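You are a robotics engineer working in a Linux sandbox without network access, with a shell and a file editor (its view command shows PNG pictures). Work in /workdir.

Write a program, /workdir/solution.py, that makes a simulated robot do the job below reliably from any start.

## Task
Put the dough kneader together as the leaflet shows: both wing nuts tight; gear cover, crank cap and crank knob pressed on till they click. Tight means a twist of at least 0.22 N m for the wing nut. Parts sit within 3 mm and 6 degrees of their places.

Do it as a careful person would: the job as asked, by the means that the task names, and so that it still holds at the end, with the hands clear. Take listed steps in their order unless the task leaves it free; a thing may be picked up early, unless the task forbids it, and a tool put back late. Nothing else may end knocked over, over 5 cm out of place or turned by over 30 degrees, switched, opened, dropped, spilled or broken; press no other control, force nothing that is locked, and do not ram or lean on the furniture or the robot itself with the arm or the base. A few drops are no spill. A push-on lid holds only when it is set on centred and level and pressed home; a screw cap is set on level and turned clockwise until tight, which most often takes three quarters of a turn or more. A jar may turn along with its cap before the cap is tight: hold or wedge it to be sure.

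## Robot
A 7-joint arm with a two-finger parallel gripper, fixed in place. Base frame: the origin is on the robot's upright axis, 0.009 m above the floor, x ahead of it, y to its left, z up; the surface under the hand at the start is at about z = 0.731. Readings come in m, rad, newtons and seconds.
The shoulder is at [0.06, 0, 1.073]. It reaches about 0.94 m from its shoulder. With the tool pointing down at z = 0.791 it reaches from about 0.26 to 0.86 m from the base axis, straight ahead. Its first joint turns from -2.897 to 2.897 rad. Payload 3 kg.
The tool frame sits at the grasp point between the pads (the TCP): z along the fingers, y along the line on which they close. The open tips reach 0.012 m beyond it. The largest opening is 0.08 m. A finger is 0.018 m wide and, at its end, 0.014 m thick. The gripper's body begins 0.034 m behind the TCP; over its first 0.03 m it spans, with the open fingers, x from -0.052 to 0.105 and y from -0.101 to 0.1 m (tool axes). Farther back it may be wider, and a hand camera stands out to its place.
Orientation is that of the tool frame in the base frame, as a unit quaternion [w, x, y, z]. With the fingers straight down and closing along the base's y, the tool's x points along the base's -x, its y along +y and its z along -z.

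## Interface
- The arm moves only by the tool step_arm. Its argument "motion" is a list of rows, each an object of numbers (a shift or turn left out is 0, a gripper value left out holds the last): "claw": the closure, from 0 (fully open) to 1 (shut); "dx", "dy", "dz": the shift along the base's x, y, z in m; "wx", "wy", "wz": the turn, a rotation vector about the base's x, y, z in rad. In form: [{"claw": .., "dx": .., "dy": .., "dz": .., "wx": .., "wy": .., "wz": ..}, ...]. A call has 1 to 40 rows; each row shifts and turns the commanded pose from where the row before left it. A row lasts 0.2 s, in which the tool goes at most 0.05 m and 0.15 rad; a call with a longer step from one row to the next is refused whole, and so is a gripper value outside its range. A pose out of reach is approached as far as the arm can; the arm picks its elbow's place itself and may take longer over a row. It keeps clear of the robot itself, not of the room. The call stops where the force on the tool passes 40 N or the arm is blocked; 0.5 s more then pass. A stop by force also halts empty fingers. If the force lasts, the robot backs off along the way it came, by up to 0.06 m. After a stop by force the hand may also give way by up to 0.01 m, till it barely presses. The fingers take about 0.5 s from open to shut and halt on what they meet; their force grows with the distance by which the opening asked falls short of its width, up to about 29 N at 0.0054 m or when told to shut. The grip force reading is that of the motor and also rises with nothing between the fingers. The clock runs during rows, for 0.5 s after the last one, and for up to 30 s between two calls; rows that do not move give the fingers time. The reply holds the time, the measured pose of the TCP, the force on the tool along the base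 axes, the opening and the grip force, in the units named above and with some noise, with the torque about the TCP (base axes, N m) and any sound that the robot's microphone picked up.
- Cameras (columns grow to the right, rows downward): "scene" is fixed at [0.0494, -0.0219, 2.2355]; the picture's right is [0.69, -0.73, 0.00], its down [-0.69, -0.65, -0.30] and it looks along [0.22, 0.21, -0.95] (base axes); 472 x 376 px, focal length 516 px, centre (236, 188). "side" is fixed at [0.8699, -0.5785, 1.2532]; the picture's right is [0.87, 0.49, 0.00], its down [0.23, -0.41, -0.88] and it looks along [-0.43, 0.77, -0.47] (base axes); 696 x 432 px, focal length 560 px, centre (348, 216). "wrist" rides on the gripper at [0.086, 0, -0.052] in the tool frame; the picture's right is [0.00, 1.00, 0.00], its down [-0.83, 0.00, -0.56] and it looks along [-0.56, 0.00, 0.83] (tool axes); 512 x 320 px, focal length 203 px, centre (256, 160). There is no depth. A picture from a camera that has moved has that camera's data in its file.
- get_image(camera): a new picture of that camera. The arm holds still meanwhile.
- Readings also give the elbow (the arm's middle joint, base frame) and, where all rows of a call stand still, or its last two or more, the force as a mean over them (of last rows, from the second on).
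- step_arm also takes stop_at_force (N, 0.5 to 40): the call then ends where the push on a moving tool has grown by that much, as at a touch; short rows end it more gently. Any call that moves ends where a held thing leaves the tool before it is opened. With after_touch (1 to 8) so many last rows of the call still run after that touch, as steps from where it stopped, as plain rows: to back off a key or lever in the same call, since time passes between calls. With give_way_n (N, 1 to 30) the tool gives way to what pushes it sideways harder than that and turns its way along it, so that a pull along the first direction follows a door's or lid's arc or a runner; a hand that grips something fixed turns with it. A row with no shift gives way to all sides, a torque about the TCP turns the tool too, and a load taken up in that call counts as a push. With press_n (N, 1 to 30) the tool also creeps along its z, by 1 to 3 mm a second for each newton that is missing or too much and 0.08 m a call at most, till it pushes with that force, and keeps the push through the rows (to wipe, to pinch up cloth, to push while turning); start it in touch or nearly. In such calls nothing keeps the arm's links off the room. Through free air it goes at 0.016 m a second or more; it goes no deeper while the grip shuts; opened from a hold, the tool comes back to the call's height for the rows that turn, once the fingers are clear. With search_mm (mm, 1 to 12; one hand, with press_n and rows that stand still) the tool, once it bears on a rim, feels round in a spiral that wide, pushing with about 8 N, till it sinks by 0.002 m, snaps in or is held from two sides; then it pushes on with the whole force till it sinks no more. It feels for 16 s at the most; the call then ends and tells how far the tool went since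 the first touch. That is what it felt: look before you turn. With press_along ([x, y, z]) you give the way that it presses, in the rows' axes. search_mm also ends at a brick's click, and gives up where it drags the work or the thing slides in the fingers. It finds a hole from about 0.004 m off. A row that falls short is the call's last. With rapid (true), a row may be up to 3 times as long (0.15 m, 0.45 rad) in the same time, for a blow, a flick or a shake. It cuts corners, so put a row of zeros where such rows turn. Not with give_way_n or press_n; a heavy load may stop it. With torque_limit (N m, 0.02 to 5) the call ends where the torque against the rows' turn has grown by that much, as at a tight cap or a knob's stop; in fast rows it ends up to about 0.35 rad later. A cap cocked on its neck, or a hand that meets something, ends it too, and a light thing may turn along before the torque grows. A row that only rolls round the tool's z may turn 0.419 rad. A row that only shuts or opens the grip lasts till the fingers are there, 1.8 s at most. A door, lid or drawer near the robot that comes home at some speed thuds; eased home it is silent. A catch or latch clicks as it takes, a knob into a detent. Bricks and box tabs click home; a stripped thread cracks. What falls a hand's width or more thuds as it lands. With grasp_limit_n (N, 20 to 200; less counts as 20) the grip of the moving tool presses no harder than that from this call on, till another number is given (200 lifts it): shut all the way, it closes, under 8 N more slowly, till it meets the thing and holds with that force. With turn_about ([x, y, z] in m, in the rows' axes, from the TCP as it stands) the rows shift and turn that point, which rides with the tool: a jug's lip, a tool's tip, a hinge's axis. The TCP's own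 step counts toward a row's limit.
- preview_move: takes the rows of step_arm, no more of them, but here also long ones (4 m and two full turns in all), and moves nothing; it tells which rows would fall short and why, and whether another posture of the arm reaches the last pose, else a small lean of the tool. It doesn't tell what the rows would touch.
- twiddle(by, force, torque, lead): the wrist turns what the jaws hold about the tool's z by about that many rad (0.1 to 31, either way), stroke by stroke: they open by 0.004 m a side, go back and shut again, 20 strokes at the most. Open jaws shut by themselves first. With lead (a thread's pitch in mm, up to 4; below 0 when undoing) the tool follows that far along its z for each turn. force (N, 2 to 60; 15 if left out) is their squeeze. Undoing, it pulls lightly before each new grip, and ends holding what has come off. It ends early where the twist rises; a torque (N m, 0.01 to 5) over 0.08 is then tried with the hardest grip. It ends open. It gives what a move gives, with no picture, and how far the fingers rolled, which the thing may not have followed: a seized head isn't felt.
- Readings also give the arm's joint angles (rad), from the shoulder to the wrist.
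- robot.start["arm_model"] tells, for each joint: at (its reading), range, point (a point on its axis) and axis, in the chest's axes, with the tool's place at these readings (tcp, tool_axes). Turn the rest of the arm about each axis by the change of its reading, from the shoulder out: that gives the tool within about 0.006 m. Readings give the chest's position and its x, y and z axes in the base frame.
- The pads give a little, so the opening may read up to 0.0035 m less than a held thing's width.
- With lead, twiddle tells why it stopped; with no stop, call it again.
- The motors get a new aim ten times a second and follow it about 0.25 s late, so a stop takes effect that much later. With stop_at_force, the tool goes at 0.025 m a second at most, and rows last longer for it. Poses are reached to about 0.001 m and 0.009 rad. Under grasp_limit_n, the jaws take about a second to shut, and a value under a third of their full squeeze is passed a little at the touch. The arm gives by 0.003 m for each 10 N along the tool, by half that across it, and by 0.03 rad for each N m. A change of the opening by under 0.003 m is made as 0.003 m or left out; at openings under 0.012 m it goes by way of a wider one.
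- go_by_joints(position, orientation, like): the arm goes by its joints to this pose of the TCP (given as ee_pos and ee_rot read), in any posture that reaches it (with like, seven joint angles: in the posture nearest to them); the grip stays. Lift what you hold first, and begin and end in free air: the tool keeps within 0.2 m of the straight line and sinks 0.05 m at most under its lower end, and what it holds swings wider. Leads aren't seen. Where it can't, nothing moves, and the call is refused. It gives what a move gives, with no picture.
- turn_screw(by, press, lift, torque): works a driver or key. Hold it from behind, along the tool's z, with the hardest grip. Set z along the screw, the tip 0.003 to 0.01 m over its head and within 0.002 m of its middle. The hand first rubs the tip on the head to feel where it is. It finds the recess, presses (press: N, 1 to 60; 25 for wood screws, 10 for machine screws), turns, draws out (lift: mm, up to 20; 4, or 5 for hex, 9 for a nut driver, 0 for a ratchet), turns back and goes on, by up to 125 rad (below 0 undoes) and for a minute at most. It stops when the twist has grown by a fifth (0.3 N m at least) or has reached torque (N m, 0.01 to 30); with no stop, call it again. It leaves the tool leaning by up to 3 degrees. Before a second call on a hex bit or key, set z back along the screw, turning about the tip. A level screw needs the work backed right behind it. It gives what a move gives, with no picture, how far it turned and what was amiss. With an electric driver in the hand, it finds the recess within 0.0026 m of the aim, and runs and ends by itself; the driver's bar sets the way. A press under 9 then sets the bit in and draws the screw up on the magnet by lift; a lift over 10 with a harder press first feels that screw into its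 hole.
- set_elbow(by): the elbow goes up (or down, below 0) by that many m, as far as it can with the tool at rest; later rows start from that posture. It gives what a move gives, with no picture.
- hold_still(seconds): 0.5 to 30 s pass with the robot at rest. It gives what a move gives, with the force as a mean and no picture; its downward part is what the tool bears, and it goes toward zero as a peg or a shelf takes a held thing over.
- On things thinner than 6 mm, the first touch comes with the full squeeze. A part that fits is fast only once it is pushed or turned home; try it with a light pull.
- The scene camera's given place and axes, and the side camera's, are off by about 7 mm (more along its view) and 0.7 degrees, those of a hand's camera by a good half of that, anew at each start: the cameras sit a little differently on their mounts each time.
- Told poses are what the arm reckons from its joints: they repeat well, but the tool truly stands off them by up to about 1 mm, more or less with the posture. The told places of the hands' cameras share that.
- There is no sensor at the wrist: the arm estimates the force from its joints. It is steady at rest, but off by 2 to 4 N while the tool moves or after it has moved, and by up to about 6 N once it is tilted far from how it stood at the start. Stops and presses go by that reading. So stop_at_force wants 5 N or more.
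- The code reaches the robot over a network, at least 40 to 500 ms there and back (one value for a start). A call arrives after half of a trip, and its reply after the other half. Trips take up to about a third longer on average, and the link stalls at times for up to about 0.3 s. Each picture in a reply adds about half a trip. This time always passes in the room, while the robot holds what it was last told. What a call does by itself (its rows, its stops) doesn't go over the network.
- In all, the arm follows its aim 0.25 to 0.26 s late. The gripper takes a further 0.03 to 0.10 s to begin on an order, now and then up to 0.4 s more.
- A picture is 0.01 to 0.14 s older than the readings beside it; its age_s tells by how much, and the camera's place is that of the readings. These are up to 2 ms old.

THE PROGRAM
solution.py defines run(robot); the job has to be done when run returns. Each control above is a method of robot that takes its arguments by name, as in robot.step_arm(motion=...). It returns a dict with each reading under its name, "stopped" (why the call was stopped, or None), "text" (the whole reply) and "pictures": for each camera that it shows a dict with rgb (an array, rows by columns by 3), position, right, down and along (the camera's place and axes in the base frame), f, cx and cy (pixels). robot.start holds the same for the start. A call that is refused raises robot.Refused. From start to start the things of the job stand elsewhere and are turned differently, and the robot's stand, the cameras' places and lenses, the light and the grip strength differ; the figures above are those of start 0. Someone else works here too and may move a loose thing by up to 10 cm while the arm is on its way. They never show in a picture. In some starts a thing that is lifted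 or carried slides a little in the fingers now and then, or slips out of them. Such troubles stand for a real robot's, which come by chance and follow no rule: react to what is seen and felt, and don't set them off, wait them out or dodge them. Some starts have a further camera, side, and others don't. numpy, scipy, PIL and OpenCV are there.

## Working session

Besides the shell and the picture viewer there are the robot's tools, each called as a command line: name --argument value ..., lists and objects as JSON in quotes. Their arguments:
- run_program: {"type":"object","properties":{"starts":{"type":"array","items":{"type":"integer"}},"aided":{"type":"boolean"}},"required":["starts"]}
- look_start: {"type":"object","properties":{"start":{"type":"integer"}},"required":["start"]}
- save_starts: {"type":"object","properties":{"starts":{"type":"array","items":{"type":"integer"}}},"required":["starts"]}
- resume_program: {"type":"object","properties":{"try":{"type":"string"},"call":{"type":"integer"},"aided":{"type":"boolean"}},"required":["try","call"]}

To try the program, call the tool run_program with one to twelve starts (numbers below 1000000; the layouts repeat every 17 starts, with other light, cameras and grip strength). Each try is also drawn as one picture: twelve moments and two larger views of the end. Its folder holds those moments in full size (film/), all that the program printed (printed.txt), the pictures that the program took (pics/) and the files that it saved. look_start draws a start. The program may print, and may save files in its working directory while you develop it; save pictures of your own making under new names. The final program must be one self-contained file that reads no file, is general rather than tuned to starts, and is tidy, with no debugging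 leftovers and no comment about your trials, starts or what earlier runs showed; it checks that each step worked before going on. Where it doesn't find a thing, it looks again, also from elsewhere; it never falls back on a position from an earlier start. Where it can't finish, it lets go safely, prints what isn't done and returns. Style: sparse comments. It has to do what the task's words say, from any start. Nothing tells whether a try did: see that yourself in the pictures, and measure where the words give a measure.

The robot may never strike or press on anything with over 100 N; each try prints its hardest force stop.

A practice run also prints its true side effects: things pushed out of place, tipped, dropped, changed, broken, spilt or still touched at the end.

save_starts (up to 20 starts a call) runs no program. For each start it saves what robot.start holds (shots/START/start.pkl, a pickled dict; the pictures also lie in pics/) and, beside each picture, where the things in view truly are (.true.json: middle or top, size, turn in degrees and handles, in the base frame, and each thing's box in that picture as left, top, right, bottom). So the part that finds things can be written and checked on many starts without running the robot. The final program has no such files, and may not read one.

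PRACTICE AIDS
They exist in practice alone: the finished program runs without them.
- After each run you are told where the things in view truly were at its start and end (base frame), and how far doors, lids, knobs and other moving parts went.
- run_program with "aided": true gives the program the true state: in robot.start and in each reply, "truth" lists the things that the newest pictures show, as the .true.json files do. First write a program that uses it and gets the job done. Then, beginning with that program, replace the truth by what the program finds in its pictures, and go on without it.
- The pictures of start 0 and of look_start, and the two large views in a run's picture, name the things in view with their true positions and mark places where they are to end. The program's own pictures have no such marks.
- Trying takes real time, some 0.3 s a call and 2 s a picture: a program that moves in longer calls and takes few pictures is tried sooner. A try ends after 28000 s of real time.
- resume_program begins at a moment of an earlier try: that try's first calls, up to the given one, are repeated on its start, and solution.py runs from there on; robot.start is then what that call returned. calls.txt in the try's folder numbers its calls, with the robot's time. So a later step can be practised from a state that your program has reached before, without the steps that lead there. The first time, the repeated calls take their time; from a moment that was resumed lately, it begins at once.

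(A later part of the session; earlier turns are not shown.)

```bash
cd /workdir; cat src/h_handle.py
```

```text
# ---------------------------------------------------------------- taking and leaving things

class Grip:
    """A place to pinch (mm). The pads meet the part at z, with the grasp point further back;
    the tips have to stay above the height ledge."""

    def __init__(self, z, back, width, count=24, phase=0.0, x=0, r=0, y=0, slope=0.0, ledge=-99, cost=0):
        self.back, self.width, self.ledge, self.cost = back * MM, width * MM, ledge * MM, cost
        self.frames = [shift(x * MM) @ spin(phase + k * TURN / count) @ pose(vec(r, y, z) * MM, (slope, 0, 0))
                       for k in range(count)]


GRIPS = dict(
    bowl=[Grip(81, 4, 4, y=-80, slope=0.17), Grip(81, 4, 4, y=80, slope=-0.17)],
    shaft=[Grip(114, 4, 10, 6, np.pi / 6), Grip(55, 7, 10, 6, np.pi / 6, cost=8), Grip(16, 6, 22, cost=12)],
    blade=[Grip(43, 6, 22), Grip(12, 6, 4, 3, r=26, cost=12), Grip(12, 6, 4, 3, np.pi, r=-26, cost=12)],
    sleeve=[Grip(94, 4, 20), Grip(55, 6, 20, cost=8), Grip(15, 6, 20, cost=12)],
    bridge=[Grip(4, 4, 58, 2), Grip(4, 8, 58, 2, cost=1)], washer=[Grip(0.8, 6.2, 16)],
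    bush=[Grip(12.5, 8.5, 26), Grip(8, 6, 16, slope=np.pi / 2, cost=4)],
    nut=[Grip(6, 8, 16, 2), Grip(7.5, 7, 15, slope=np.pi / 2, cost=12)]
    + [Grip(14, 6, 35.5, 2, np.pi / 2 + skew, cost=1 + 12 * abs(skew)) for skew in (0, -0.33, 0.33)],
    gear=[Grip(14, 7.5, 22, ledge=8), Grip(5, 8, 48, cost=8)],
    pinion=[Grip(28, 5, 15), Grip(31, 8, 15, cost=1), Grip(43, 7, 10, 6, np.pi / 6, cost=3), Grip(53, 8, 7, cost=12),
            Grip(12, 6, 24, cost=8), Grip(28.5, 7, 57, slope=np.pi / 2, cost=8)],
    cover=[Grip(z, 6, 58, 2, x=x, cost=abs(x - 10) / 10 + (22 - z) / 5) for x in (-18, 10, 40) for z in (22, 8)]
    + [Grip(15.7, 3, 31.5, 2, x=10, y=-24 * side, slope=side * np.pi / 2, cost=3) for side in (-1, 1)],
    dripper=[Grip(38, 8.5, 35), Grip(27, 6, 35, cost=4)], rod=[Grip(75, 8, 18), Grip(45, 8, 8, cost=8)],
    knob=[Grip(23, 4, 26), Grip(17, 6, 34, slope=np.pi / 2, cost=4)],
    crank=[Grip(7, 7.5, 22, 2), Grip(5, 8.5, 14, 2, x=36, cost=2), Grip(4, 5, 8, 2, x=36, slope=np.pi / 2, cost=3)],
    cap=[Grip(5.5, 8.5, 18), Grip(6, 7, 12, slope=np.pi / 2, cost=4)])
LEANS = np.radians((-45, -40, -35, -30, -22, -15, -8, 0, 8, 15, 22, 30, 35, 40, 45))
TILTS = Rotation.from_rotvec([(x, y, 0) for x in np.arange(-1, 1.01, 0.1) for y in np.arange(-1.25, 1.26, 0.05)
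                              if np.hypot(x, y) < 1.26]).as_matrix()
FLATTEST = 0.3
MAKESHIFTS = [(-0.4, 0), (-0.2, 0), (0.2, 0), (0.4, 0), (0, -5 * MM), (0, 5 * MM)]
TIPPY = dict(shaft=12, sleeve=12, dripper=35, rod=35, washer=20, bridge=8)
BLOCKED = 100


def barred(strain):
    return strain if strain < BLOCKED else np.inf


class Grasp:
    """A hand at a thing, where the thing will then be in the hand, and how far up the pads it will reach."""

    def __init__(self, hand, hold, width, bite, cost):
        self.hand, self.hold, self.width, self.bite = hand, hold, width, bite
        self.cost = cost + 20 * ramp(bite, 4 * MM, -1 * MM)
        self.opening = min(width + 0.014, 0.08)


def hands_at(grip, T):
    """Hands whose pads lie flat on the grip's faces, with a cost for leaning."""
    for at in (T @ frame for frame in grip.frames):
        upright = T[2, 2] > 0.9
        if abs(at[2, 1]) > 0.6:
            continue
        if not upright:
            at = at @ pose(turn=(0, np.arctan2(at[2, 0], at[2, 2]), 0))
        for lean in LEANS:
            cost = 6 * abs(lean) + bool(lean) if upright else 20 * at[2, 1] ** 2
            yield at @ pose(turn=(0, -lean, 0)), grip.cost + cost


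def off_floor(hand, tips, floor):
    """The hand, moved so that its tips clear the floor, and how far it had to go up."""
    lack = max(floor - lowest(hand, tips), 0)
    if abs(hand[2, 0]) > 0.2:
        hand = hand @ shift(np.clip(lack / hand[2, 0], -5 * MM, 5 * MM))
    lack = max(floor - lowest(hand, tips), 0)
    return shift(z=lack) @ hand, lack


def bite_of(cloud, hand, width):
    x, y, z = apply(inv(hand), cloud).T
    touched = [(abs(x) < 9 * MM) & (abs(side * y - width / 2) < 2.5 * MM) for side in (-1, 1)]
    return 12 * MM + min(z[pad].max(initial=-1) for pad in touched)


def leaving_pose(thing, hold):
    """The best pose in which a hand can leave its load on the level z = 0, and how far from good it is."""
    kind, hands = thing.kind, np.r_[TILTS, [hold[:3, :3].T]]
    hand_ups = hands[:, 2]
    ups = hand_ups @ hold[:3, :3]
    bottoms = (ups @ kind.shape.cloud.T).min(1)
    drops = np.zeros(len(hands))
    for boxes, gap in ((finger_boxes(0.04), 1 * MM), (BODY, 5 * MM)):
        low = (boxes * hand_ups[:, None, None]).min(2).sum(2).min(1)
        drops = np.maximum(drops, gap - low + hand_ups @ hold[:3, 3] + bottoms)
    rests = vec(*[norm(tilt_of(rest)) for rest in kind.rests[kind.name in ("dripper", "rod"):]])
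    off = abs(np.arccos(ups[:, 2:].clip(-1, 1)) - rests) / np.where(rests, 0.7, min(kind.tipping, 0.7))
    costs = ((0.4 * off + 0.9 * off.clip(0, 1.1) ** 3 + (0.9 + 0.2 * thing.set_downs) * (rests - rests.min())).min(1)
             + (drops / 0.035) ** 2 + 0.2 * abs(hand_ups[:, 1]) + 9 * (hand_ups[:, 2] < FLATTEST))
    k = costs.argmin()
    T = pose(turn=Rotation.from_matrix(hands[k] @ hold[:3, :3]).as_rotvec())
    return pose((*-apply(T, kind.middle)[:2], drops[k] - bottoms[k])) @ T, costs[k]


class Handler(Bench):
    def strain(self, points, T, opening):
        """How awkward it is to bring the hand to T; BLOCKED or more if it can't be done."""
        if not in_reach(T) or T[2, 2] < FLATTEST:
            return 10 * BLOCKED
        corners, above = apply(T, BODY_CORNERS), T @ shift(z=0.045)
        gap = (corners[:, 2] - self.ground.floor(corners)).min() - 1 * MM
        for hand in [T, T @ shift(z=0.02)] + [shift(z=z) @ above for z in (0, 0.04, 0.08)]:
            gap = min(gap, room(points, hand, hand_boxes(opening)))
            if gap < -1 * MM:
                return BLOCKED * (1 + ramp(gap, 0, -0.02))
        forearm = Forearm(T)
        gap = min(gap, forearm.room(points, self.table + 0.015) / 2 - 3 * MM)
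        kink = max(ramp(forearm.bend, 0.3, -0.05), ramp(abs(forearm.roll - 0.785), 2.55, 2.9))
        kink *= ramp(T[2, 2], 0.99, 0.92)
        return (BLOCKED * (ramp(gap, 3 * MM, -1 * MM) ** 3 + kink ** 2) + 3 * ramp(gap, 0.02, 0) ** 2
                + 12 * ramp(leeway(points, T, self.table), 0.02, -0.01) ** 2
                + 0.1 * (roll_of(T) - 0.5) ** 2 + 2 * abs(radius(T[:3, 3]) - 0.5))

    def grasps_of(self, thing, makeshifts):
        """A makeshift is a sideways tilt, which the thing follows as the fingers shut, and a step back."""
        kind, T, cloud = thing.kind, thing.T, thing.cloud
        if not kind.period:
            T = T @ spin(np.arctan2(T[2, 1], T[2, 0]))
        bottom = cloud[:, 2].min()
        propped = kind.name in ("washer", "bridge") and 12 * MM < bottom - self.table < 24 * MM
        for grip in GRIPS[kind.name]:
            tips = finger_boxes(grip.width + 0.014)
            under = np.vstack([box_corners(*box) for box in tips[::3]])
            least = max(bottom - propped * 8 * MM, T[2, 3] + grip.ledge if T[2, 2] > 0.9 else 0, self.table)
            for at, cost in hands_at(grip, T):
                if propped and kind.name == "washer":
                    cost += 20 * abs(at[:3, 1] @ self.base.T[:3, 1])
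                for twist, step in makeshifts:
                    tipping = at @ pose(turn=(np.clip(twist, -0.016 / grip.width, 0.016 / grip.width), 0, 0)) @ inv(at)
                    hand = tipping @ at @ shift(step, 0, grip.back)
                    floor = max(least, self.ground.floor(apply(hand, under)).max()) + 1 * MM
                    hand, raised = off_floor(hand, tips, floor)
                    square = inv(tipping) @ hand
                    if (raised < 0.0135 - grip.back and abs((inv(at) @ square)[0, 3]) < 8 * MM and in_reach(hand)
                            and room(cloud, square, hand_boxes(grip.width + 5 * MM)) > 0):
                        bite = bite_of(cloud, hand, grip.width) if raised else 0.01
                        if bite > -1.5 * MM:
                            yield Grasp(hand, inv(square) @ thing.T, grip.width, bite,
                                        cost + (2 * raised + abs(step)) / MM + 40 * abs(twist))

    def choose_grasp(self, thing, goals, points):
        """The best grasp, and whether it can take the thing straight to one of the goals."""
        others, name, best = self.obstacles(thing), thing.kind.name, ((None, False), 3 * BLOCKED)

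        @functools.cache
        def taking(grasp):
            if room(points, grasp.hand, finger_boxes(grasp.width)) < -1 * MM:
                return np.inf
            return barred(self.strain(points, grasp.hand, grasp.opening))

        def effort(plan):
            grasp, direct = plan
            if taking(grasp) == np.inf:
                return np.inf
            if not direct:
                return taking(grasp) + 20 * leaving_pose(thing, grasp.hold)[1]
            placing = cheapest(goals, lambda goal: self.strain(others, goal @ inv(grasp.hold), grasp.width + 0.008))
            return taking(grasp) + barred(placing[1])

        for makeshifts in ([(0, 0)], MAKESHIFTS):
            plans = []
            for grasp in self.grasps_of(thing, makeshifts):
                cost = grasp.cost + 8 * sum(alike(grasp.hand, T, 0.01, 0.3) for T in thing.misses)
                plans.append(((grasp, False), cost + 10 + TIPPY.get(name, 0)))
                if grasp.hold[2, 2] > FLATTEST and (name != "nut" or grasp.hold[2, 2] > 0.999 and grasp.width < 0.02):
                    plans.append(((grasp, True), cost + 50 * (1 - grasp.hold[2, 2]) - 3))
            best = min(best, cheapest(plans, effort), key=second)
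            if best[1] < 35:
                break
        log('  grasp', thing.kind.name, '%.1f' % best[1], (g := best[0][0]) and '%s cost %.1f roll %.2f lean %.0f w %.0f' % (show(g.hold), g.cost, roll_of(g.hand), np.degrees(norm(tilt_of(g.hand))), g.width * 1000), best[0][1])
        return best[0]

    def in_place(self, thing, view):
        """False if one picture shows that the thing is not where it should be."""
        kind = thing.kind
        T, edges = fit(kind.shape, thing.T, self.seeing([view], thing), (2, 2, 0.2, 0, 0, 1))
        log('  in place', thing.kind.name, show(inv(thing.T) @ T), '%.2f' % (edges / thing.kind.typical))
        doubt = (3.5 if kind.name == "bowl" else 2) * MM
        return not edges or edges > 0.55 * kind.typical and alike(T, thing.T, doubt, 0.1)

    def take(self, thing, grasp):
        arm = self.arm
        depth = apply(grasp.hold, thing.kind.shape.cloud)[:, 2].max()
        above = reachable(grasp.hand @ shift(z=min(depth, 0.03) + 0.027))
        thing.misses.append(grasp.hand)
        self.travel(above, grasp.opening)
        self.mind_forearm(self.obstacles(), grasp.hand)
        if norm(thing.middle - self.doubted) > 2 * MM and not self.in_place(thing, arm.look()):
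            self.doubted, thing.misses = thing.middle, []
            raise Trouble(f"the {thing.kind.name} has moved")
        arm.settle(grasp.hand, tolerance=0.5 * MM)
        if not alike(arm.hand, grasp.hand, 3 * MM, 0.05):
            log('  blocked', show(inv(grasp.hand) @ arm.hand), extra(arm))
            tips = np.outer((1, -1), (0, grasp.opening / 2 + 7 * MM, 0)) - 12 * MM * UP
            self.felt = np.r_[self.felt, apply(arm.hand, tips)]
            arm.line(above)
            raise Trouble("something is in the way of the fingers")
        if grasp.bite < 2 * MM:
            arm.press(5)
        elif arm.stopped:
            arm.line(shift(z=0.5 * MM) @ arm.hand)
        arm.jaws(0)
        log('  closed', '%.1f' % (grasp.bite * 1000), arm.width, arm.force, show(inv(grasp.hand) @ arm.hand))
        if arm.width < max(grasp.width - 6 * MM, 1 * MM) or arm.width > grasp.width + 3 * MM:
            arm.jaws(grasp.opening)
            arm.line(above)
            raise Trouble("the fingers missed the part")
        self.held, self.felt, arm.loaded = thing, self.felt[:0], True
        thing.fallen, thing.misses, thing.not_at = False, [], []
        self.hold = self.pinch = pose((inv(arm.hand) @ grasp.hand)[:3, 3] * (1, 0, 1)) @ grasp.hold
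        arm.follow([reachable(shift(z=z * MM) @ arm.aim) for z in (2, 5, 9, 14, 20, 29, 41, 55, 55)])
        self.track()

    def track(self):
        """Sees how the load sits in the hand now."""
        kind, (view,) = self.held.kind, self.seeing([self.arm.look()], self.held)
        slack = (0.3, 0.5, 4, 0.7, 2, 6 if kind.period or kind.name == "bowl" else 0)
        fine, coarse = (1.5, 1, 0.7, 0.7), (3, 2, 1, 0.7)
        starts = [(self.pinch, fine, 0.03), (self.pinch, np.geomspace(10, 0.7, 8), 0.02), (self.hold, fine, 0.01)]
        starts += [(shift(z=z * MM) @ self.hold, coarse, 0) for z in (-7, -3, 3)]
        tries = [(*fit(kind.shape, view.hand @ hold, [view], slack, sigmas, view.hand), bonus)
                 for hold, sigmas, bonus in starts]
        T, edges, _ = max(tries, key=lambda found: found[1] + found[2])
        log('   track', show(inv(view.hand) @ T @ inv(self.pinch)), np.array([t[1] for t in tries]), self.arm.width)
        if edges > 0.45 * kind.typical:
            self.hold = inv(view.hand) @ T
        return view

    def let_go(self):
        arm, thing = self.arm, self.held
        arm.ease()
        depth = apply(self.hold, thing.kind.shape.cloud)[:, 2].max()
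        thing.T, self.held, arm.loaded = arm.hand @ self.hold, None, False
        arm.follow([arm.hand] * 3, min(arm.width + 0.01, 0.08))
        arm.withdraw(min(depth, 0.03) + 0.03)

    def grounded(self, thing):
        """The thing's pose, lowered onto the table."""
        return shift(z=self.ground.floor(thing.middle) - thing.cloud[:, 2].min()) @ thing.T

    def free_spot(self, points):
        """A pose for the load on a bare part of the table, where it can be taken again."""
        kind, ground = self.held.kind, self.ground
        rest = leaving_pose(self.held, self.hold)[0]
        cloud, grip = apply(rest, kind.shape.cloud), GRIPS[kind.name][0]
        span = norm(cloud[:, :2]).max() + 0.03 * ramp(rest[2, 2], 1, 0.9) + cloud[:, 2].min()
        mess = maximum_filter(cv2.GaussianBlur(ground.mess, (0, 0), 1), int(2 * (0.7 * span + 0.025) / ground.CELL))
        spots, mess = ground.grid[::8, ::8].reshape(-1, 3), mess[::8, ::8].ravel()
        spots = np.c_[spots[:, :2], ground.floor(spots)]
        gaps = cKDTree(points[:, :2]).query(spots[:, :2])[0] - span
        costs = (10 * mess + 20 * ramp(gaps, 0.08, 0.01) ** 2 + 2 * norm(spots - self.arm.hand[:3, 3])
                 + 100 * ramp(abs(norm(spots[:, :2] - SHOULDER[:2]) - 0.55), 0.22, 0.4))

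        def effort(T):
            leaving = self.strain(points, T @ inv(self.hold), self.arm.width + 0.01)
            if leaving >= BLOCKED:
                return 3 * leaving
            spot = apply(T, kind.middle)
            spot[2] = ground.floor(spot)
            if rest[2, 2] < 0.7:
                hands = [leaning(spot + 0.02 * UP, np.arctan2(T[1, 2], T[0, 2]) + np.pi, 0.52)]
            else:
                hands = [standing(spot, yaw_of(T)) @ frame @ shift(z=grip.back)
                         for frame in grip.frames[::len(grip.frames) // 2]]
            return leaving + min(BLOCKED / 2, *(self.strain(points, hand, 0.08) for hand in hands))

        T, _ = cheapest([(standing(spots[k], yaw) @ rest, costs[k])
                         for k in np.argsort(costs)[:250] for yaw in np.arange(12) * TURN / 12], effort)
        log('  spot', show(inv(self.base.T) @ T), '%.1f' % _, 'hand lean %.0f' % np.degrees(norm(tilt_of(T @ inv(self.hold)))))
        return T

    def put_down(self, points):
        thing, hand = self.held, self.free_spot(points) @ inv(self.hold)
        self.travel(reachable(shift(z=0.03) @ hand))
        self.arm.line(shift(z=-1 * MM) @ hand, 2 * MM, stop_at_force=7)
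        self.let_go()
        thing.T, thing.fallen = self.grounded(thing), thing.T[2, 2] < 0.99
        thing.set_downs += 1

    def drag(self, thing):
        """Draws a thing that can't be taken towards open ground, with the shut fingers on its top."""
        self.felt = self.felt[:0]
        arm, points, cloud, floor = self.arm, self.obstacles(thing), thing.cloud, self.ground.floor
        tree, ways, plans = cKDTree(points[:, :2]), [], []
        for way in at_height(polygon(0.04, 16), 0):
            gaps = vec(*[tree.query((cloud + part * way)[:, :2])[0].min() for part in (0.3, 0.6, 1)])
            around = thing.middle + way + at_height(polygon(thing.kind.size + 0.02, 12), 0)
            uphill = np.mean(floor(around) > max(floor(cloud).max(), cloud[:, 2].min() + 4 * MM))
            again = sum(norm((thing.middle + way - T[:3, 3])[:2]) < 0.02 for T in thing.misses)
            brink = ramp(self.ground.at(self.ground.inland, thing.middle + way), 0.04, 0)
            ways.append((way, 20 * (ramp(gaps, 0.1, 0) ** 3).sum() + 60 * uphill + 20 * again + 100 * brink ** 2
                         + 250 * ramp(abs(radius(thing.middle + way) - 0.52), 0.22, 0.42)))
        rim = (min(cloud, key=radius) - thing.top) * (1, 1, 0)
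        for share, roll, lean in itertools.product((0, 0.25, 0.45), np.arange(-6, 14) * np.pi / 12,
                                                   (-0.75, -0.6, -0.3, 0, 0.3, 0.6)):
            edge = leaning(thing.top + share * rim, bearing(thing.top) + roll, lean)
            plans += [((edge @ shift(np.sign(lean) * 9 * MM, 0, 12 * MM), way), cost + 10 * abs(lean) + 20 * share)
                      for way, cost in sorted(ways, key=second)[:4]]

        def effort(plan):
            hand, way = plan
            return barred(max(self.strain(points, hand, 0), self.strain(points, pose(way) @ hand, 0)))

        plan, _ = cheapest(plans, effort)
        if plan is None:
            raise Trouble(f"the {thing.kind.name} can't be reached")
        hand, way = plan
        log('  drag', show(inv(thing.T) @ hand), way @ self.base.T[:3, :3] * 1000, '%.1f' % _, 'roll %.2f' % roll_of(hand), Forearm(pose(way) @ hand).room(points, 0))
        thing.misses.append(hand)
        self.travel(reachable(shift(z=0.025) @ hand), 0)
        arm.follow(straight(arm.aim, hand, 2 * MM) + straight(hand, shift(z=-0.014) @ hand, 2 * MM), stop_at_force=7)
        arm.line(pose(way) @ arm.aim, 2 * MM, press_n=7, press_along=[0, 0, -1])
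        arm.line(reachable(shift(z=0.04) @ arm.aim))
        thing.T, thing.fallen = pose(way) @ thing.T, True

    def seize(self, thing, goals):
        """Takes the thing or else drags it; True if it is then held so that it can go to one of the goals."""
        grasp, direct = self.choose_grasp(thing, goals, self.obstacles(thing))
        if grasp:
            self.take(thing, grasp)
        else:
            self.drag(thing)
        return direct

    def fetch(self, thing, goals):
        """Takes the thing for one of the goals, setting it down on the way if need be."""
        for _ in range(5):
            self.locate(thing)
            if self.seize(thing, goals):
                return
            if self.held:
                self.put_down(self.obstacles())
        raise Trouble(f"the {thing.kind.name} can't be taken as it lies")
```

```bash
cd /workdir; cat src/i_job.py
```

```text
# ---------------------------------------------------------------- the job

class Seat:
    """Where a part goes on the base (mm). It meets its mate at the height entry above that, is pushed
    from the height snug on and let go at the height loose. rub: the circle and turn that work it in."""

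    def __init__(self, name, x, z, entry, mate, snug=1.5, loose=0.0, push=8, rub=(1.2, 0.25), clicks=False):
        self.name, self.mate, self.push, self.rub, self.clicks = name, mate, push, rub, clicks
        self.place, self.entry, self.snug, self.loose = vec(x, 0, z) * MM, entry * MM, snug * MM, loose * MM
        self.toll = 0

    def near(self, other):
        return other is not None and abs(other.place[0] - self.place[0]) < 0.05

    def ways(self):
        """Where the hand can't follow it down, a part is let go just inside its entry."""
        short = copy.copy(self)
        short.loose = max(self.loose, self.entry / 2, self.entry - 0.025)
        short.snug, short.push, short.clicks, short.toll = short.loose + 2 * MM, 0, False, 10
        return [self] if self.loose or self.name in ("bowl", "bridge") else [self, short]


STEPS = [
    Seat("bowl", 0, DECK, 5, "base", snug=2.6, rub=(2.5, 0)),
    Seat("shaft", 0, 30, 20, "bowl"),
    Seat("blade", 0, 34, 105.5, "shaft", snug=48, loose=46, push=0, rub=(1, 0.2)),
    *[Seat("sleeve", x, DECK, POST_TOP - DECK, "base") for x in (-POST_X, POST_X)],
    Seat("bridge", 0, 125, POST_TOP - 125, "base", push=12, rub=(1.2, 0.008)),
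    *[Seat("washer", x, BRIDGE_TOP, 9.6, "base", snug=8.2, loose=5.5, push=0) for x in (-POST_X, POST_X)],
    *[Seat("nut", x, 134.6, 8, "base", snug=9, loose=7.5, push=5) for x in (-POST_X, POST_X)],
    Seat("bush", 0, 125, 35, "shaft", snug=6.5, push=30),
    Seat("gear", 0, 141, 19, "shaft", rub=(0.8, 0.2)),
    Seat("pinion", PIN_X, BRIDGE_TOP, 21.5, "gear", rub=(0.6, 0.3)),
    Seat("cover", 0, BRIDGE_TOP, 19, "pinion", snug=4, push=30, rub=(1, 0.03), clicks=True),
    Seat("dripper", DRIPPER_X, 117.5, 15.5, "bridge", snug=2.5),
    Seat("rod", ROD_X, 68.3, 64.7, "bridge"),
    Seat("crank", PIN_X, 170, 20, "pinion", snug=2.5, rub=(0.8, 0.15)),
    # These two share a step. The knob goes first, as pressing it would lever the cap off.
    Seat("knob", PIN_X + CRANK_ARM, 178, 20, "crank", snug=6, push=30, clicks=True),
    Seat("cap", PIN_X, 183.5, 7, "crank", snug=3.8, push=30, clicks=True),
]


def spiral(k):
    return 0.45 * MM * np.sqrt(k) * heading(2.4 * k)


class Job(Handler):
    reviewed = None

    def nominal(self, seat):
        return self.base.T @ pose(seat.place)

    def goals(self, seat):
        """The poses in which the part sits right, and how far its mate's top stands off them."""
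        bridge, mate = self.part("bridge"), self.part(seat.mate)
        T = self.nominal(seat)
        if bridge and mate is not self.base:
            T = at_level(standing(apply(bridge.T, seat.place * (1, 0, 0)), yaw_of(bridge.T)), T[2, 3])
        offset, period = np.zeros(3), KINDS[seat.name].period or TURN / 24
        if mate is not None:
            turned = yaw_of(inv(T) @ mate.T)
            if seat.mate == "shaft":
                offset = (apply(mate.T, 0.13 * UP) - T[:3, 3]) * (1, 1, 0)
            elif seat.name == "knob":
                T = mate.T @ shift(CRANK_ARM * MM, 0, 8 * MM)
            elif seat.name in ("shaft", "crank", "cap"):
                T[:2, 3] = apply(mate.T, UP * dict(bowl=25, pinion=50, crank=17)[seat.mate] * MM)[:2]
            if seat.name in ("blade", "gear", "crank"):
                T = T @ spin(wrap(turned, TURN / 6))
            elif seat.name == "pinion":
                T = T @ spin(-2.2 * wrap(turned, mate.kind.period))
        period = np.pi if seat.name in HEXES else period
        return [T @ spin(angle) for angle in np.arange(0, TURN - 0.01, period)], offset

    def review(self, seat, *things):
        """Looks closely at a seat and corrects the poses of the base, the bridge and these things."""
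        top = apply(self.nominal(seat), UP * SHAPES[seat.name].bounds[1, 2])
        views = self.circle(top)
        T, edges = fit(self.base.kind.shape, self.base.T, self.seeing(views, self.base), (3, 3, 1, 0, 0, 2),
                       (4, 2.5, 1.5, 1, 0.7))
        log('  review base', show(inv(self.base.T) @ T), '%.2f' % edges)
        if edges > 0.45:
            self.move(self.base, T)
        else:
            self.locate(self.base)
            views = self.circle(apply(self.nominal(seat), UP * SHAPES[seat.name].bounds[1, 2]))
        bridge = self.part("bridge")
        if bridge:
            bridge.T, _ = fit(bridge.kind.shape, bridge.T, self.seeing(views, bridge), (1, 1, 0, 0, 0, 0.5))
            log('  review bridge', show(inv(self.base.T) @ bridge.T))
        for thing in dict.fromkeys(things):
            if thing not in (None, self.base) and (thing is not bridge or seat.name == "bridge"):
                kind = thing.kind
                self.seeing(views, thing)
                T, thing.merit = refine(kind, thing.T, views, 3)
                T = levelled(kind, T, views)
                if kind.name == seat.name or thing.merit > 0.6 and norm((T - thing.T)[:3, 3]) < 3 * MM:
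                    thing.T = keyed(kind, T, views) if kind.name == "pinion" else T
                log('  review', kind.name, show(inv(self.base.T) @ thing.T), '%.2f' % thing.merit)
        self.reviewed = seat

    def handy(self, thing, points):
        goals = [(standing(self.base.T[:3, 3] + 0.2 * UP, yaw), 0) for yaw in (0, 2, 4)]
        grasp, direct = self.choose_grasp(thing, goals, points)
        return direct and grasp.hold[2, 2] > 0.98

    def gather(self):
        """Moves the parts that will be hard to take, or are not upright, while there is room for it."""
        order = [seat.name for seat in STEPS]
        to_come = [apply(self.nominal(seat), SHAPES[seat.name].cloud) for seat in STEPS]
        for thing in (thing for thing in self.things if thing.kind.name not in ("base", "bowl", *TIPPY)):
            turn = order.index(thing.kind.name)
            earlier = [other for other in self.things if other.kind.name in order[:turn]]
            by_then = thinned(np.vstack([self.obstacles(thing, *earlier)] + to_come[:turn]))
            for _ in range(7):
                if thing.T is None or not thing.fallen and self.handy(thing, by_then):
                    break
                try:
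                    if not self.held:
                        self.locate(thing)
                        if self.handy(thing, by_then):
                            break
                        self.seize(thing, [])
                    if self.held:
                        self.put_down(thinned(np.vstack([self.obstacles()] + to_come)))
                except Trouble as trouble:
                    self.recover(trouble)

    def height(self, goal):
        return (self.arm.hand @ self.hold)[2, 3] - goal[2, 3]

    def rub(self, circle, turn, rows=24):
        """Works the part about its place under a light push."""
        centre = self.arm.aim @ self.hold
        path = [pose(heading(0.9 * k) * circle * size) @ centre @ spin(turn * size * np.sin(0.4 * k)) @ inv(self.hold)
                for k, size in enumerate(np.sqrt(abs(np.sin(np.arange(rows + 1) * np.pi / rows))))]
        self.arm.follow(path + path[-1:] * 2, press_n=5, press_along=[0, 0, -1])

    def hover(self, seat):
        """Brings the load over its seat; gives the way of seating it and the pose to aim for."""
        arm = self.arm
        for doubtful in (True, False):
            points = self.obstacles()
            ways = [((way, goal), way.toll - 2 * (seat.name == "nut") * roll_of(goal @ inv(self.hold))
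                     + self.strain(points, shift(z=way.loose) @ goal @ inv(self.hold), arm.width + 0.01))
                    for way in seat.ways() for goal in self.goals(seat)[0]]
            way, goal = min(ways, key=second)[0]
            self.travel(shift(z=seat.entry + 0.025) @ goal @ inv(self.hold))
            if self.in_place(self.part("bridge") or self.base, self.track()) or not doubtful:
                return way, goal
            self.review(seat, self.part(seat.mate))

    def insert(self, seat, goal):
        """Lowers the part onto its seat, feeling round where it catches."""
        arm, offset = self.arm, self.goals(seat)[1]

        def aimed(height, miss=np.zeros(3)):
            lead = offset * ramp(height, seat.entry - 0.022, seat.entry - 0.006)
            return pose(miss + lead) @ goal @ shift(z=height) @ inv(self.hold)

        tips = np.outer((1, -1), (POST_X * MM * (seat.name == "bridge"), 0, 0))
        arm.settle(aimed(seat.entry + 3 * MM), apply(self.hold, tips))
        self.track()
        arm.settle(aimed(seat.entry + 3 * MM), apply(self.hold, tips))
        log('  settled', show(inv(goal) @ arm.hand @ self.hold), offset * 1000)
        centre, misses, deepest = np.zeros(3), 0, seat.entry
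        for _ in range(9):
            heights = [self.height(goal)]
            while heights[-1] > seat.loose - 2 * MM:
                heights.append(heights[-1] - (5 if seat.loose + 0.01 < heights[-1] < seat.entry - 0.018 else 2) * MM)
            miss = centre + spiral(misses)
            arm.follow([aimed(max(z, seat.loose - 2 * MM), miss) for z in heights + heights[-1:]], stop_at_force=7)
            log('  lower', _, show(inv(goal) @ arm.hand @ self.hold), arm.force, extra(arm)[:40])
            if self.height(goal) > seat.snug and misses % 2 == 0:
                self.rub(seat.rub[0] * MM * (1 + misses / 12), seat.rub[1])
                log('  rub', show(inv(goal) @ arm.hand @ self.hold), arm.force, extra(arm))
            elif seat.push > 20 and 0 < self.height(goal) - seat.snug < 2.5 * MM:
                arm.press(18)
                log('  firm', show(inv(goal) @ arm.hand @ self.hold), arm.force, extra(arm))
            if self.height(goal) < seat.snug or misses % 2 == 1:
                self.track()
            if self.height(goal) < seat.snug or arm.clicked:
                return
            misses += 1
            if self.height(goal) < deepest - 3 * MM:
                centre, misses, deepest = miss, 0, self.height(goal)
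            lifted = self.height(goal) + 2 * MM
            arm.follow([aimed(lifted, miss)] * 2 + [aimed(lifted, centre + spiral(misses))] * 2)
        arm.line(aimed(seat.entry + 0.02), 5 * MM)
        raise Trouble(f"the {seat.name} does not go in")

    def push_home(self, seat, goal):
        arm = self.arm
        if seat.name == "bridge":
            self.rub(seat.rub[0] * MM, seat.rub[1])
        elif seat.name in ("gear", "crank"):
            askew = wrap(yaw_of(inv(self.base.T) @ arm.hand @ self.hold), np.pi)
            arm.line(arm.aim @ self.hold @ spin(-askew) @ inv(self.hold), torque_limit=0.5)
        for force in (12, 18, 24, 30) if seat.push > 20 else [seat.push]:
            if force and not arm.clicked and (seat.clicks or force < 13 or self.height(goal) > 0.5 * MM):
                arm.press(force)
                log('  press', force, show(inv(goal) @ arm.hand @ self.hold), arm.force, extra(arm))

    def thumb(self, thing, opening=0.0):
        """Presses on the top of a part with the fingertips; True if it clicks."""
        arm, points = self.arm, self.obstacles(thing)
        place = vec(*apply(thing.T, UP * thing.kind.shape.bounds[1, 2])[:2], thing.top[2] + 17 * MM)
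        hand = min((standing(place, yaw_of(self.base.T) + k * TURN / 4) for k in range(4)),
                   key=lambda T: self.strain(points, T, opening))
        self.travel(shift(z=0.025) @ hand, opening)
        arm.clicked = False
        arm.settle(hand)
        arm.rise(-0.01, 2 * MM, stop_at_force=7)
        for force in (20, 30, 30):
            if not arm.clicked:
                arm.press(force, 10)
                log('  thumb', force, show(inv(hand) @ arm.hand), arm.force, extra(arm))
        arm.ease()
        arm.withdraw(0.04)
        return arm.clicked

    def align_crank(self):
        """Pressing turns the crank a little; the fingers close in on its knob to bring it back in line."""
        arm, knob, seat = self.arm, self.part("knob"), STEPS[-2]
        for _ in range(3):
            self.review(seat, knob)
            place = apply(self.nominal(seat), UP * 27 * MM)
            if abs(apply(inv(self.base.T), knob.middle)[1]) < 1.2 * MM:
                return
            hand = min((standing(place, yaw_of(self.base.T) + yaw) for yaw in (0, np.pi)),
                       key=lambda T: self.strain(self.obstacles(), T, 0.06))
            self.travel(shift(z=0.03) @ hand, 0.06)
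            arm.settle(hand)
            for opening in (44, 39, 34, 30.5, 26.5, 50):
                arm.jaws(opening * MM)
            arm.withdraw(0.04)

    def reseat(self):
        """After a pop, presses the clipped parts till one of them clicks."""
        for _ in range(3):
            if self.arm.popped:
                self.arm.popped = False
                if not any(self.thumb(thing) for thing in map(self.part, ("cap", "cover", "knob")) if thing):
                    print("A pop was heard, but nothing clicked when pressed again.")

    def watch_nut(self, nut, seat):
        """The height of the nut above its seat."""
        bridge, view = self.part("bridge"), self.arm.look()
        T, _ = fit(bridge.kind.shape, bridge.T, self.seeing([view], bridge), (1, 1, 0, 0, 0, 0.5))
        self.move(self.base, T @ inv(bridge.T) @ self.base.T)
        self.seeing([view], nut)
        nut.T, edges = max((fit(nut.kind.shape, shift(z=z * MM) @ nut.T @ spin(angle), [view], (0.2, 0.2, 2, 0, 0, 20))
                            for z in (0, -1) for angle in np.arange(10) * np.pi / 10), key=second)
        log('   nut', show(inv(self.nominal(seat)) @ nut.T), '%.2f' % edges)
        if edges < 0.3:
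            raise Trouble("the nut came off its post")
        return nut.T[2, 3] - self.nominal(seat)[2, 3]

    def roll(self, angle, step, **options):
        count = int(np.ceil(abs(angle) / step))
        path = [self.arm.aim @ spin(angle * min(k / count, 1)) for k in range(1, count + 2)]
        return self.arm.follow(path, **options)

    def tighten(self, seat):
        """Starts the held nut, spins it down by its wings and twists it tight."""
        arm, nut = self.arm, self.held
        self.roll(STROKE[1] + 0.1 - roll_of(arm.aim), 0.14, press_n=5)
        nut.T, nut.fitted = at_level(self.nominal(seat), (arm.hand @ self.hold)[2, 3]), True
        self.held, arm.loaded = None, False
        for _ in range(30):
            arm.follow([arm.hand] * 2, 0.05)
            self.roll(2.2 - roll_of(arm.aim), 0.4, rapid=True)
            gap = self.watch_nut(nut, seat)
            roll = STROKE[0] - (STROKE[0] - roll_of(nut.T) + 0.2) % np.pi
            hand = standing(nut.T[:3, 3] + 15 * MM * UP, bearing(nut.T[:3, 3]) + roll)
            arm.follow(swing(arm.aim, hand, 0.005, 0.4) + [hand] * 2, rapid=True)
            arm.trust(0.6)
            angle = max(STROKE[1] - roll, -np.pi - 0.4)
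            if gap > 1.2 * MM:
                arm.follow([hand] * 2, 0.019)
                self.roll(angle, 0.4, rapid=True, torque_limit=0.45)
            else:
                arm.follow([hand] * 4, 0)
                if not self.roll(angle, 0.1, torque_limit=0.4):
                    self.roll(-0.12, 0.04)
                twist = arm.torque[2]
                log('   twist', arm.torque, arm.force, extra(arm))
                arm.jaws(0.05)
                log('   open', arm.torque)
                if twist - arm.torque[2] > 0.33:
                    nut.T = standing(nut.T[:3, 3], yaw_of(arm.hand) + 0.45)
                    return arm.rise(0.03)
        arm.rise(0.03)
        raise Lost("the nut does not get tight")

    def recover(self, trouble):
        """Notes where a load was lost."""
        log('TROUBLE', trouble, extra(self.arm))
        if isinstance(trouble, Lost):
            raise trouble
        thing = self.held
        if thing and not self.arm.loaded:
            thing.T, self.held = self.arm.hand @ self.hold, None
            thing.T, thing.merit, thing.fallen = self.grounded(thing), 0, True
            thing.leads = [(self.nominal(seat), 1) for seat in STEPS if seat.name == thing.kind.name
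                           and norm((self.nominal(seat) - thing.T)[:2, 3]) < 0.015]
            self.arm.line(reachable(shift(z=0.04) @ self.arm.aim))
        self.reviewed = None

    def attempt(self, seat, thing, following):
        if not seat.near(self.reviewed):
            self.review(seat, self.part(seat.mate))
        if not self.held:
            self.fetch(thing, [(shift(z=way.loose) @ goal, way.toll)
                               for way in seat.ways() for goal in self.goals(seat)[0]])
        way, goal = self.hover(seat)
        self.arm.clicked = False
        self.insert(way, goal)
        self.push_home(way, goal)
        if seat.name == "nut":
            self.tighten(seat)
        else:
            self.let_go()
            thing.leads, thing.T, thing.fitted = [(thing.T, 1)], goal, True
        if seat.clicks and not self.arm.clicked:
            self.thumb(thing)
        self.review(seat, thing, self.part(following.mate) if seat.near(following) else None)
        if seat.name == "bush" and (thing.T - goal)[2, 3] > 1.2 * MM:
            self.thumb(thing, 0.016)
            self.review(seat, thing, self.part(seat.mate))
        seen = self.sits_right(seat, thing)
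        if not (self.arm.clicked if seat.clicks else seen or seat.name == "nut"):
            raise Trouble(f"the {seat.name} does not sit right")

    def sits_right(self, seat, thing):
        """The crank is judged at its hub, since its arm sags within the play of the pinion."""
        spot, size = (np.zeros(3), 0.022) if seat.name == "crank" else (thing.kind.middle, thing.kind.size)
        miss = apply(thing.T, spot) - apply(self.goals(seat)[0][0], spot)
        log('  PLACED', seat.name, miss * 1000, np.degrees(norm(tilt_of(thing.T))), thing.merit)
        return thing.merit > 0.5 and norm(miss) < 3 * MM and norm(tilt_of(thing.T)) * size < 3 * MM

    def mount(self, seat, following=None):
        thing = self.part(seat.name, fitted=False)
        for _ in range(6):
            try:
                return self.attempt(seat, thing, following)
            except Trouble as trouble:
                thing.fallen, thing.fitted = thing.fallen or thing.fitted, False
                self.recover(trouble)
        raise Lost(f"the {seat.name} could not be fitted")

    def retire(self):
        """Sets down what is still held and takes the hand clear."""
        if self.held and self.arm.loaded:
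            self.put_down(self.obstacles())
        self.arm.line(reachable(shift(z=0.06) @ self.arm.aim))


def run(robot):
    job, to_do = Job(robot), list(STEPS)
    try:
        job.survey()
        log(save_state(job, 'survey'))
        job.gather()
        while to_do:
            log('STEP', len(STEPS) - len(to_do), to_do[0].name, save_state(job, len(STEPS) - len(to_do) - 1))
            job.mount(*to_do[:2])
            job.reseat()
            to_do.pop(0)
        log('STEP 19 align', save_state(job, 18))
        job.align_crank()
        job.reseat()
    except (Trouble, robot.Refused) as trouble:
        print(f"Stopped: {trouble}.")
        log('FAILED\n', trouble)
    with contextlib.suppress(Trouble, robot.Refused):
        job.retire()
    print("Not fitted: " + ", ".join(seat.name for seat in to_do) if to_do else "The kneader is put together.")
    log('' if to_do else 'ALL DONE')
```

```bash
cd /workdir; awk '/STEP 3 crank/{f=1} f' runs/033_start2/log.txt | cut -c1-170 | head -90
```

```text
STEP 3 crank
  closeup crank [ 0.38  0.12 -0.99] yaw 0.2 tilt [0. 0.] 0.87
  rescan crank [ 137.6  -173.98   -0.08] yaw 86.1 tilt [ 0. -0.] 0.87 [0.87 0.87 0.37 0.42 0.55 0.53]
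  grasp crank -2.3 [ -0.    0.  -14.5] yaw -0.0 tilt [ 0. -0.] cost 0.0 roll 0.30 lean 0 w 22 True
  in place crank [ 0.58  0.14 -0.11] yaw -0.1 tilt [0. 0.] 1.13
  closed 10.0 0.0211 [-1.   0.2  1.1] [-0.29 -0.16  0.07] yaw -0.1 tilt [-0.2 -0.1]
   track [-0.08 -0.3   0.84] yaw 0.5 tilt [0.1 1.4] [0.82 0.82 0.82 0.33 0.82 0.82] 0.0211
   SOUND 327 heard: thud
TROUBLE DROP heard: thud
  searched crank [('[  96.17 -150.1    10.85] yaw 42.2 tilt [58.5 60. ]', '0.91'), ('[ 138.01 -107.31   14.94] yaw -128.8 tilt [ 0. -0.]', '0.61'), ('[ 138.03 -107.4    1
  closeup crank [ 1.18 -0.52 -1.46] yaw 0.2 tilt [ 7.4 -0.3] 0.92
  rescan crank [  95.97 -148.31   10.11] yaw 41.6 tilt [64.5 64.4] 0.92 [0.92 0.48 0.55 0.92 0.43 0.44]
  grasp crank 49.0 [35.94 -3.97 -4.36] yaw 176.7 tilt [-90.  -0.] cost 5.9 roll 2.65 lean 1 w 8 False
  in place crank [ 3.48  2.65 -0.35] yaw -0.3 tilt [0. 0.] 1.24
TROUBLE the crank has moved 
  closeup crank [-0.32 -0.17 -0.14] yaw 0.0 tilt [ 0. -0.] 0.91
  rescan crank [  95.63 -148.44    9.96] yaw 41.6 tilt [64.6 64.4] 0.91 [0.91 0.48 0.58 0.91 0.43 0.37]
  grasp crank 49.5 [35.93 -3.96 -4.54] yaw 176.5 tilt [-90.   0.] cost 6.4 roll 2.65 lean 1 w 8 False
  closed 12.6 0.0083 [0.7 1.1 0.2] [ 0.04 -0.22  0.21] yaw -0.0 tilt [ 0.  -0.1]
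   track [ 0.11 -0.54  0.16] yaw -1.1 tilt [-0.  -0.5] [0.73 0.79 0.73 0.36 0.79 0.79] 0.0083
  spot [-43.57 119.63  14.13] yaw -120.6 tilt [-97.9 -24.7] 32.9 hand lean 50
   tight [-6.96 -1.64  6.  ] yaw -0.0 tilt [0. 0.]
  closeup crank [ 0.8  -5.44 -6.32] yaw 0.3 tilt [-1. -1.] 0.17
  rescan crank [-57.48 105.63   9.85] yaw 154.1 tilt [-84.3  33.8] 0.88 [0.17 0.51 0.62 0.88 0.48 0.46]
  closeup crank [ 0.26  0.02 -0.4 ] yaw 0.0 tilt [ 0.  -0.2] 0.89
  rescan crank [-57.88 105.32   9.8 ] yaw 153.9 tilt [-84.  34.] 0.90 [0.89 0.47 0.6  0.9  0.42 0.45]
  grasp crank 300.0 None False
  drag [30.19 25.3   5.53] yaw 3.7 tilt [-90.8  -6.5] [ 3.29 39.86  0.  ] 13.6 roll 1.05 0.2759330815768353
  closeup crank [-0.21  0.43  0.54] yaw -0.0 tilt [-0.   0.1] 0.89
  rescan crank [-54.22 145.62  10.32] yaw 154.1 tilt [-85.2  34.6] 0.89 [0.89 0.49 0.53 0.89 0.38 0.48]
  grasp crank 300.0 None False
  drag [30.31 25.24  5.14] yaw 17.7 tilt [-91.7  -6.1] [-35.57  18.3    0.  ] 3.4 roll 1.31 0.2519958720328732
  closeup crank [-0.62 -0.14  1.22] yaw 0.0 tilt [ 0.  -0.1] 0.88
  rescan crank [-88.65 164.94  10.03] yaw 154.2 tilt [-83.4  33.5] 0.90 [0.88 0.45 0.62 0.9  0.41 0.43]
  grasp crank 300.0 None False
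  drag [30.28 25.11  6.04] yaw 20.2 tilt [-89.7  -6.2] [ 12.22 -38.09   0.  ] 7.3 roll 1.31 0.28918931707411627
  closeup crank [1.1  0.36 0.97] yaw -0.0 tilt [ 0.  -0.1] 0.88
  rescan crank [-77.11 128.17  10.31] yaw 154.1 tilt [-83.4  33.6] 0.88 [0.88 0.5  0.55 0.88 0.48 0.47]
  grasp crank 300.0 None False
  drag [30.23 25.26  5.49] yaw -10.0 tilt [-90.9  -6.4] [39.86 -3.29  0.  ] 15.2 roll 0.79 0.29856859610633535
TROUBLE the crank can't be taken as it lies 
  closeup crank [ 0.6  -0.13  0.36] yaw 0.0 tilt [ 0.  -0.3] 0.84
  rescan crank [-37.71 125.32  10.35] yaw 153.7 tilt [-85.1  35.3] 0.85 [0.84 0.45 0.51 0.85 0.36 0.41]
  grasp crank 300.0 None False
  drag [30.33 25.23  5.07] yaw -28.0 tilt [-91.9  -6.1] [38.09 12.22  0.  ] 11.8 roll 0.52 0.29720405566262653
  closeup crank [ 1.44  0.05 -0.11] yaw 0.0 tilt [ 0.  -0.1] 0.88
  rescan crank [ -1.01 137.99  10.31] yaw 153.6 tilt [-85.   35.5] 0.88 [0.88 0.47 0.54 0.88 0.38 0.37]
  grasp crank 300.0 None False
  drag [30.31 25.26  5.01] yaw -31.0 tilt [-92.   -6.1] [-35.57  18.3    0.  ] 13.2 roll 0.52 0.27009955403234787
  closeup crank [-0.32 -0.18  0.27] yaw 0.0 tilt [ 0.  -0.2] 0.89
  rescan crank [-36.18 156.4   10.17] yaw 153.3 tilt [-85.   35.8] 0.89 [0.89 0.43 0.65 0.89 0.37 0.44]
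  grasp crank 300.0 None False
  drag [30.38 25.14  5.28] yaw -28.3 tilt [-91.5  -5.9] [-25.86  30.51   0.  ] 18.9 roll 0.52 0.23598426219279478
  closeup crank [-0.81  0.05  1.64] yaw -0.0 tilt [-0.   0.1] 0.87
  rescan crank [-60.63 188.12  10.08] yaw 153.6 tilt [-84.5  35.4] 0.87 [0.87 0.44 0.58 0.86 0.34 0.36]
  grasp crank 300.0 None False
  drag [30.27 25.26  5.23] yaw 3.6 tilt [-91.5  -6.3] [-18.3  -35.57   0.  ] 26.4 roll 1.05 0.26421537062253175
  closeup crank [0.31 0.03 2.77] yaw -0.0 tilt [-0.   0.1] 0.88
  rescan crank [-78.15 155.26  10.23] yaw 153.3 tilt [-84.5  35.1] 0.88 [0.88 0.47 0.54 0.88 0.47 0.49]
  grasp crank 300.0 None False
  drag [30.16 25.38  5.28] yaw -69.6 tilt [-91.4  -6.6] [-35.57  18.3    0.  ] 7.6 roll -0.26 0.23934060267159069
TROUBLE the crank can't be taken as it lies 
  closeup crank [-0.46  0.01  1.94] yaw 0.0 tilt [ 0.  -0.1] 0.90
  rescan crank [-112.53  175.19   10.09] yaw 153.3 tilt [-83.8  35. ] 0.90 [0.9  0.45 0.61 0.9  0.48 0.4 ]
  grasp crank 300.0 None False
  drag [30.2  25.26  5.65] yaw -52.2 tilt [-90.6  -6.4] [-38.09 -12.22   0.  ] 14.7 roll -0.00 0.24174228166874456
  closeup crank [-1.17 -0.32  1.84] yaw 0.0 tilt [ 0.  -0.1] 0.90
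  rescan crank [-148.82  164.19    9.8 ] yaw 153.2 tilt [-83.7  35.1] 0.90 [0.9  0.52 0.62 0.9  0.48 0.49]
  grasp crank 300.0 None False
  drag [30.21 25.24  5.66] yaw 55.8 tilt [-90.5  -6.4] [ 35.57 -18.3    0.  ] 17.6 roll 1.83 0.2658786902373711
   tight [ 0.    0.   25.38] yaw -0.0 tilt [0. 0.]
  closeup crank [1.95 0.27 0.5 ] yaw -0.0 tilt [-0.  0.] 0.91
  rescan crank [-114.87  147.08    9.81] yaw 153.3 tilt [-83.4  35. ] 0.91 [0.91 0.51 0.52 0.91 0.44 0.45]
  grasp crank 300.0 None False
  drag [30.25 25.2   5.73] yaw 68.4 tilt [-90.4  -6.3] [ 12.22 -38.09   0.  ] 31.3 roll 2.09 0.3028341518641611
  closeup crank [ 2.46  0.23 -0.59] yaw 0.1 tilt [ 0.5 -7.5] 0.92
  rescan crank [-105.11  109.45    9.74] yaw 146.1 tilt [-78.1  45.4] 0.93 [0.92 0.54 0.58 0.93 0.48 0.53]
  grasp crank 300.0 None False
  drag [30.39 25.01  5.85] yaw 45.1 tilt [-90.1  -5.8] [-12.22  38.09   0.  ] 38.8 roll 1.57 0.2608459733260415
   tight [ 0.    0.   27.46] yaw -0.0 tilt [0. 0.]
  closeup crank [-0.12 -0.06  1.01] yaw -0.0 tilt [-0.  0.] 0.89
  rescan crank [-116.71  148.35    9.68] yaw 146.1 tilt [-78.1  45.4] 0.89 [0.89 0.51 0.53 0.89 0.53 0.45]
  grasp crank 300.0 None False
  drag [30.21 25.24  5.71] yaw 30.8 tilt [-90.4  -6.4] [18.3  35.57  0.  ] 12.3 roll 1.31 0.22857298547997168
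TROUBLE the crank can't be taken as it lies 
  closeup crank [ 0.3   0.37 -0.56] yaw -0.0 tilt [-0.   0.1] 0.84
  rescan crank [-99.04 183.57  10.28] yaw 145.9 tilt [-78.9  45.9] 0.85 [0.84 0.49 0.5  0.85 0.44 0.48]
  grasp crank 300.0 None False
  drag [30.28 25.22  5.43] yaw -61.3 tilt [-91.1  -6.2] [ 35.57 -18.3    0.  ] 29.2 roll -0.26 0.25288880183509505
  closeup crank [1.05 0.1  0.96] yaw 0.0 tilt [ 0.  -0.3] 0.90
```

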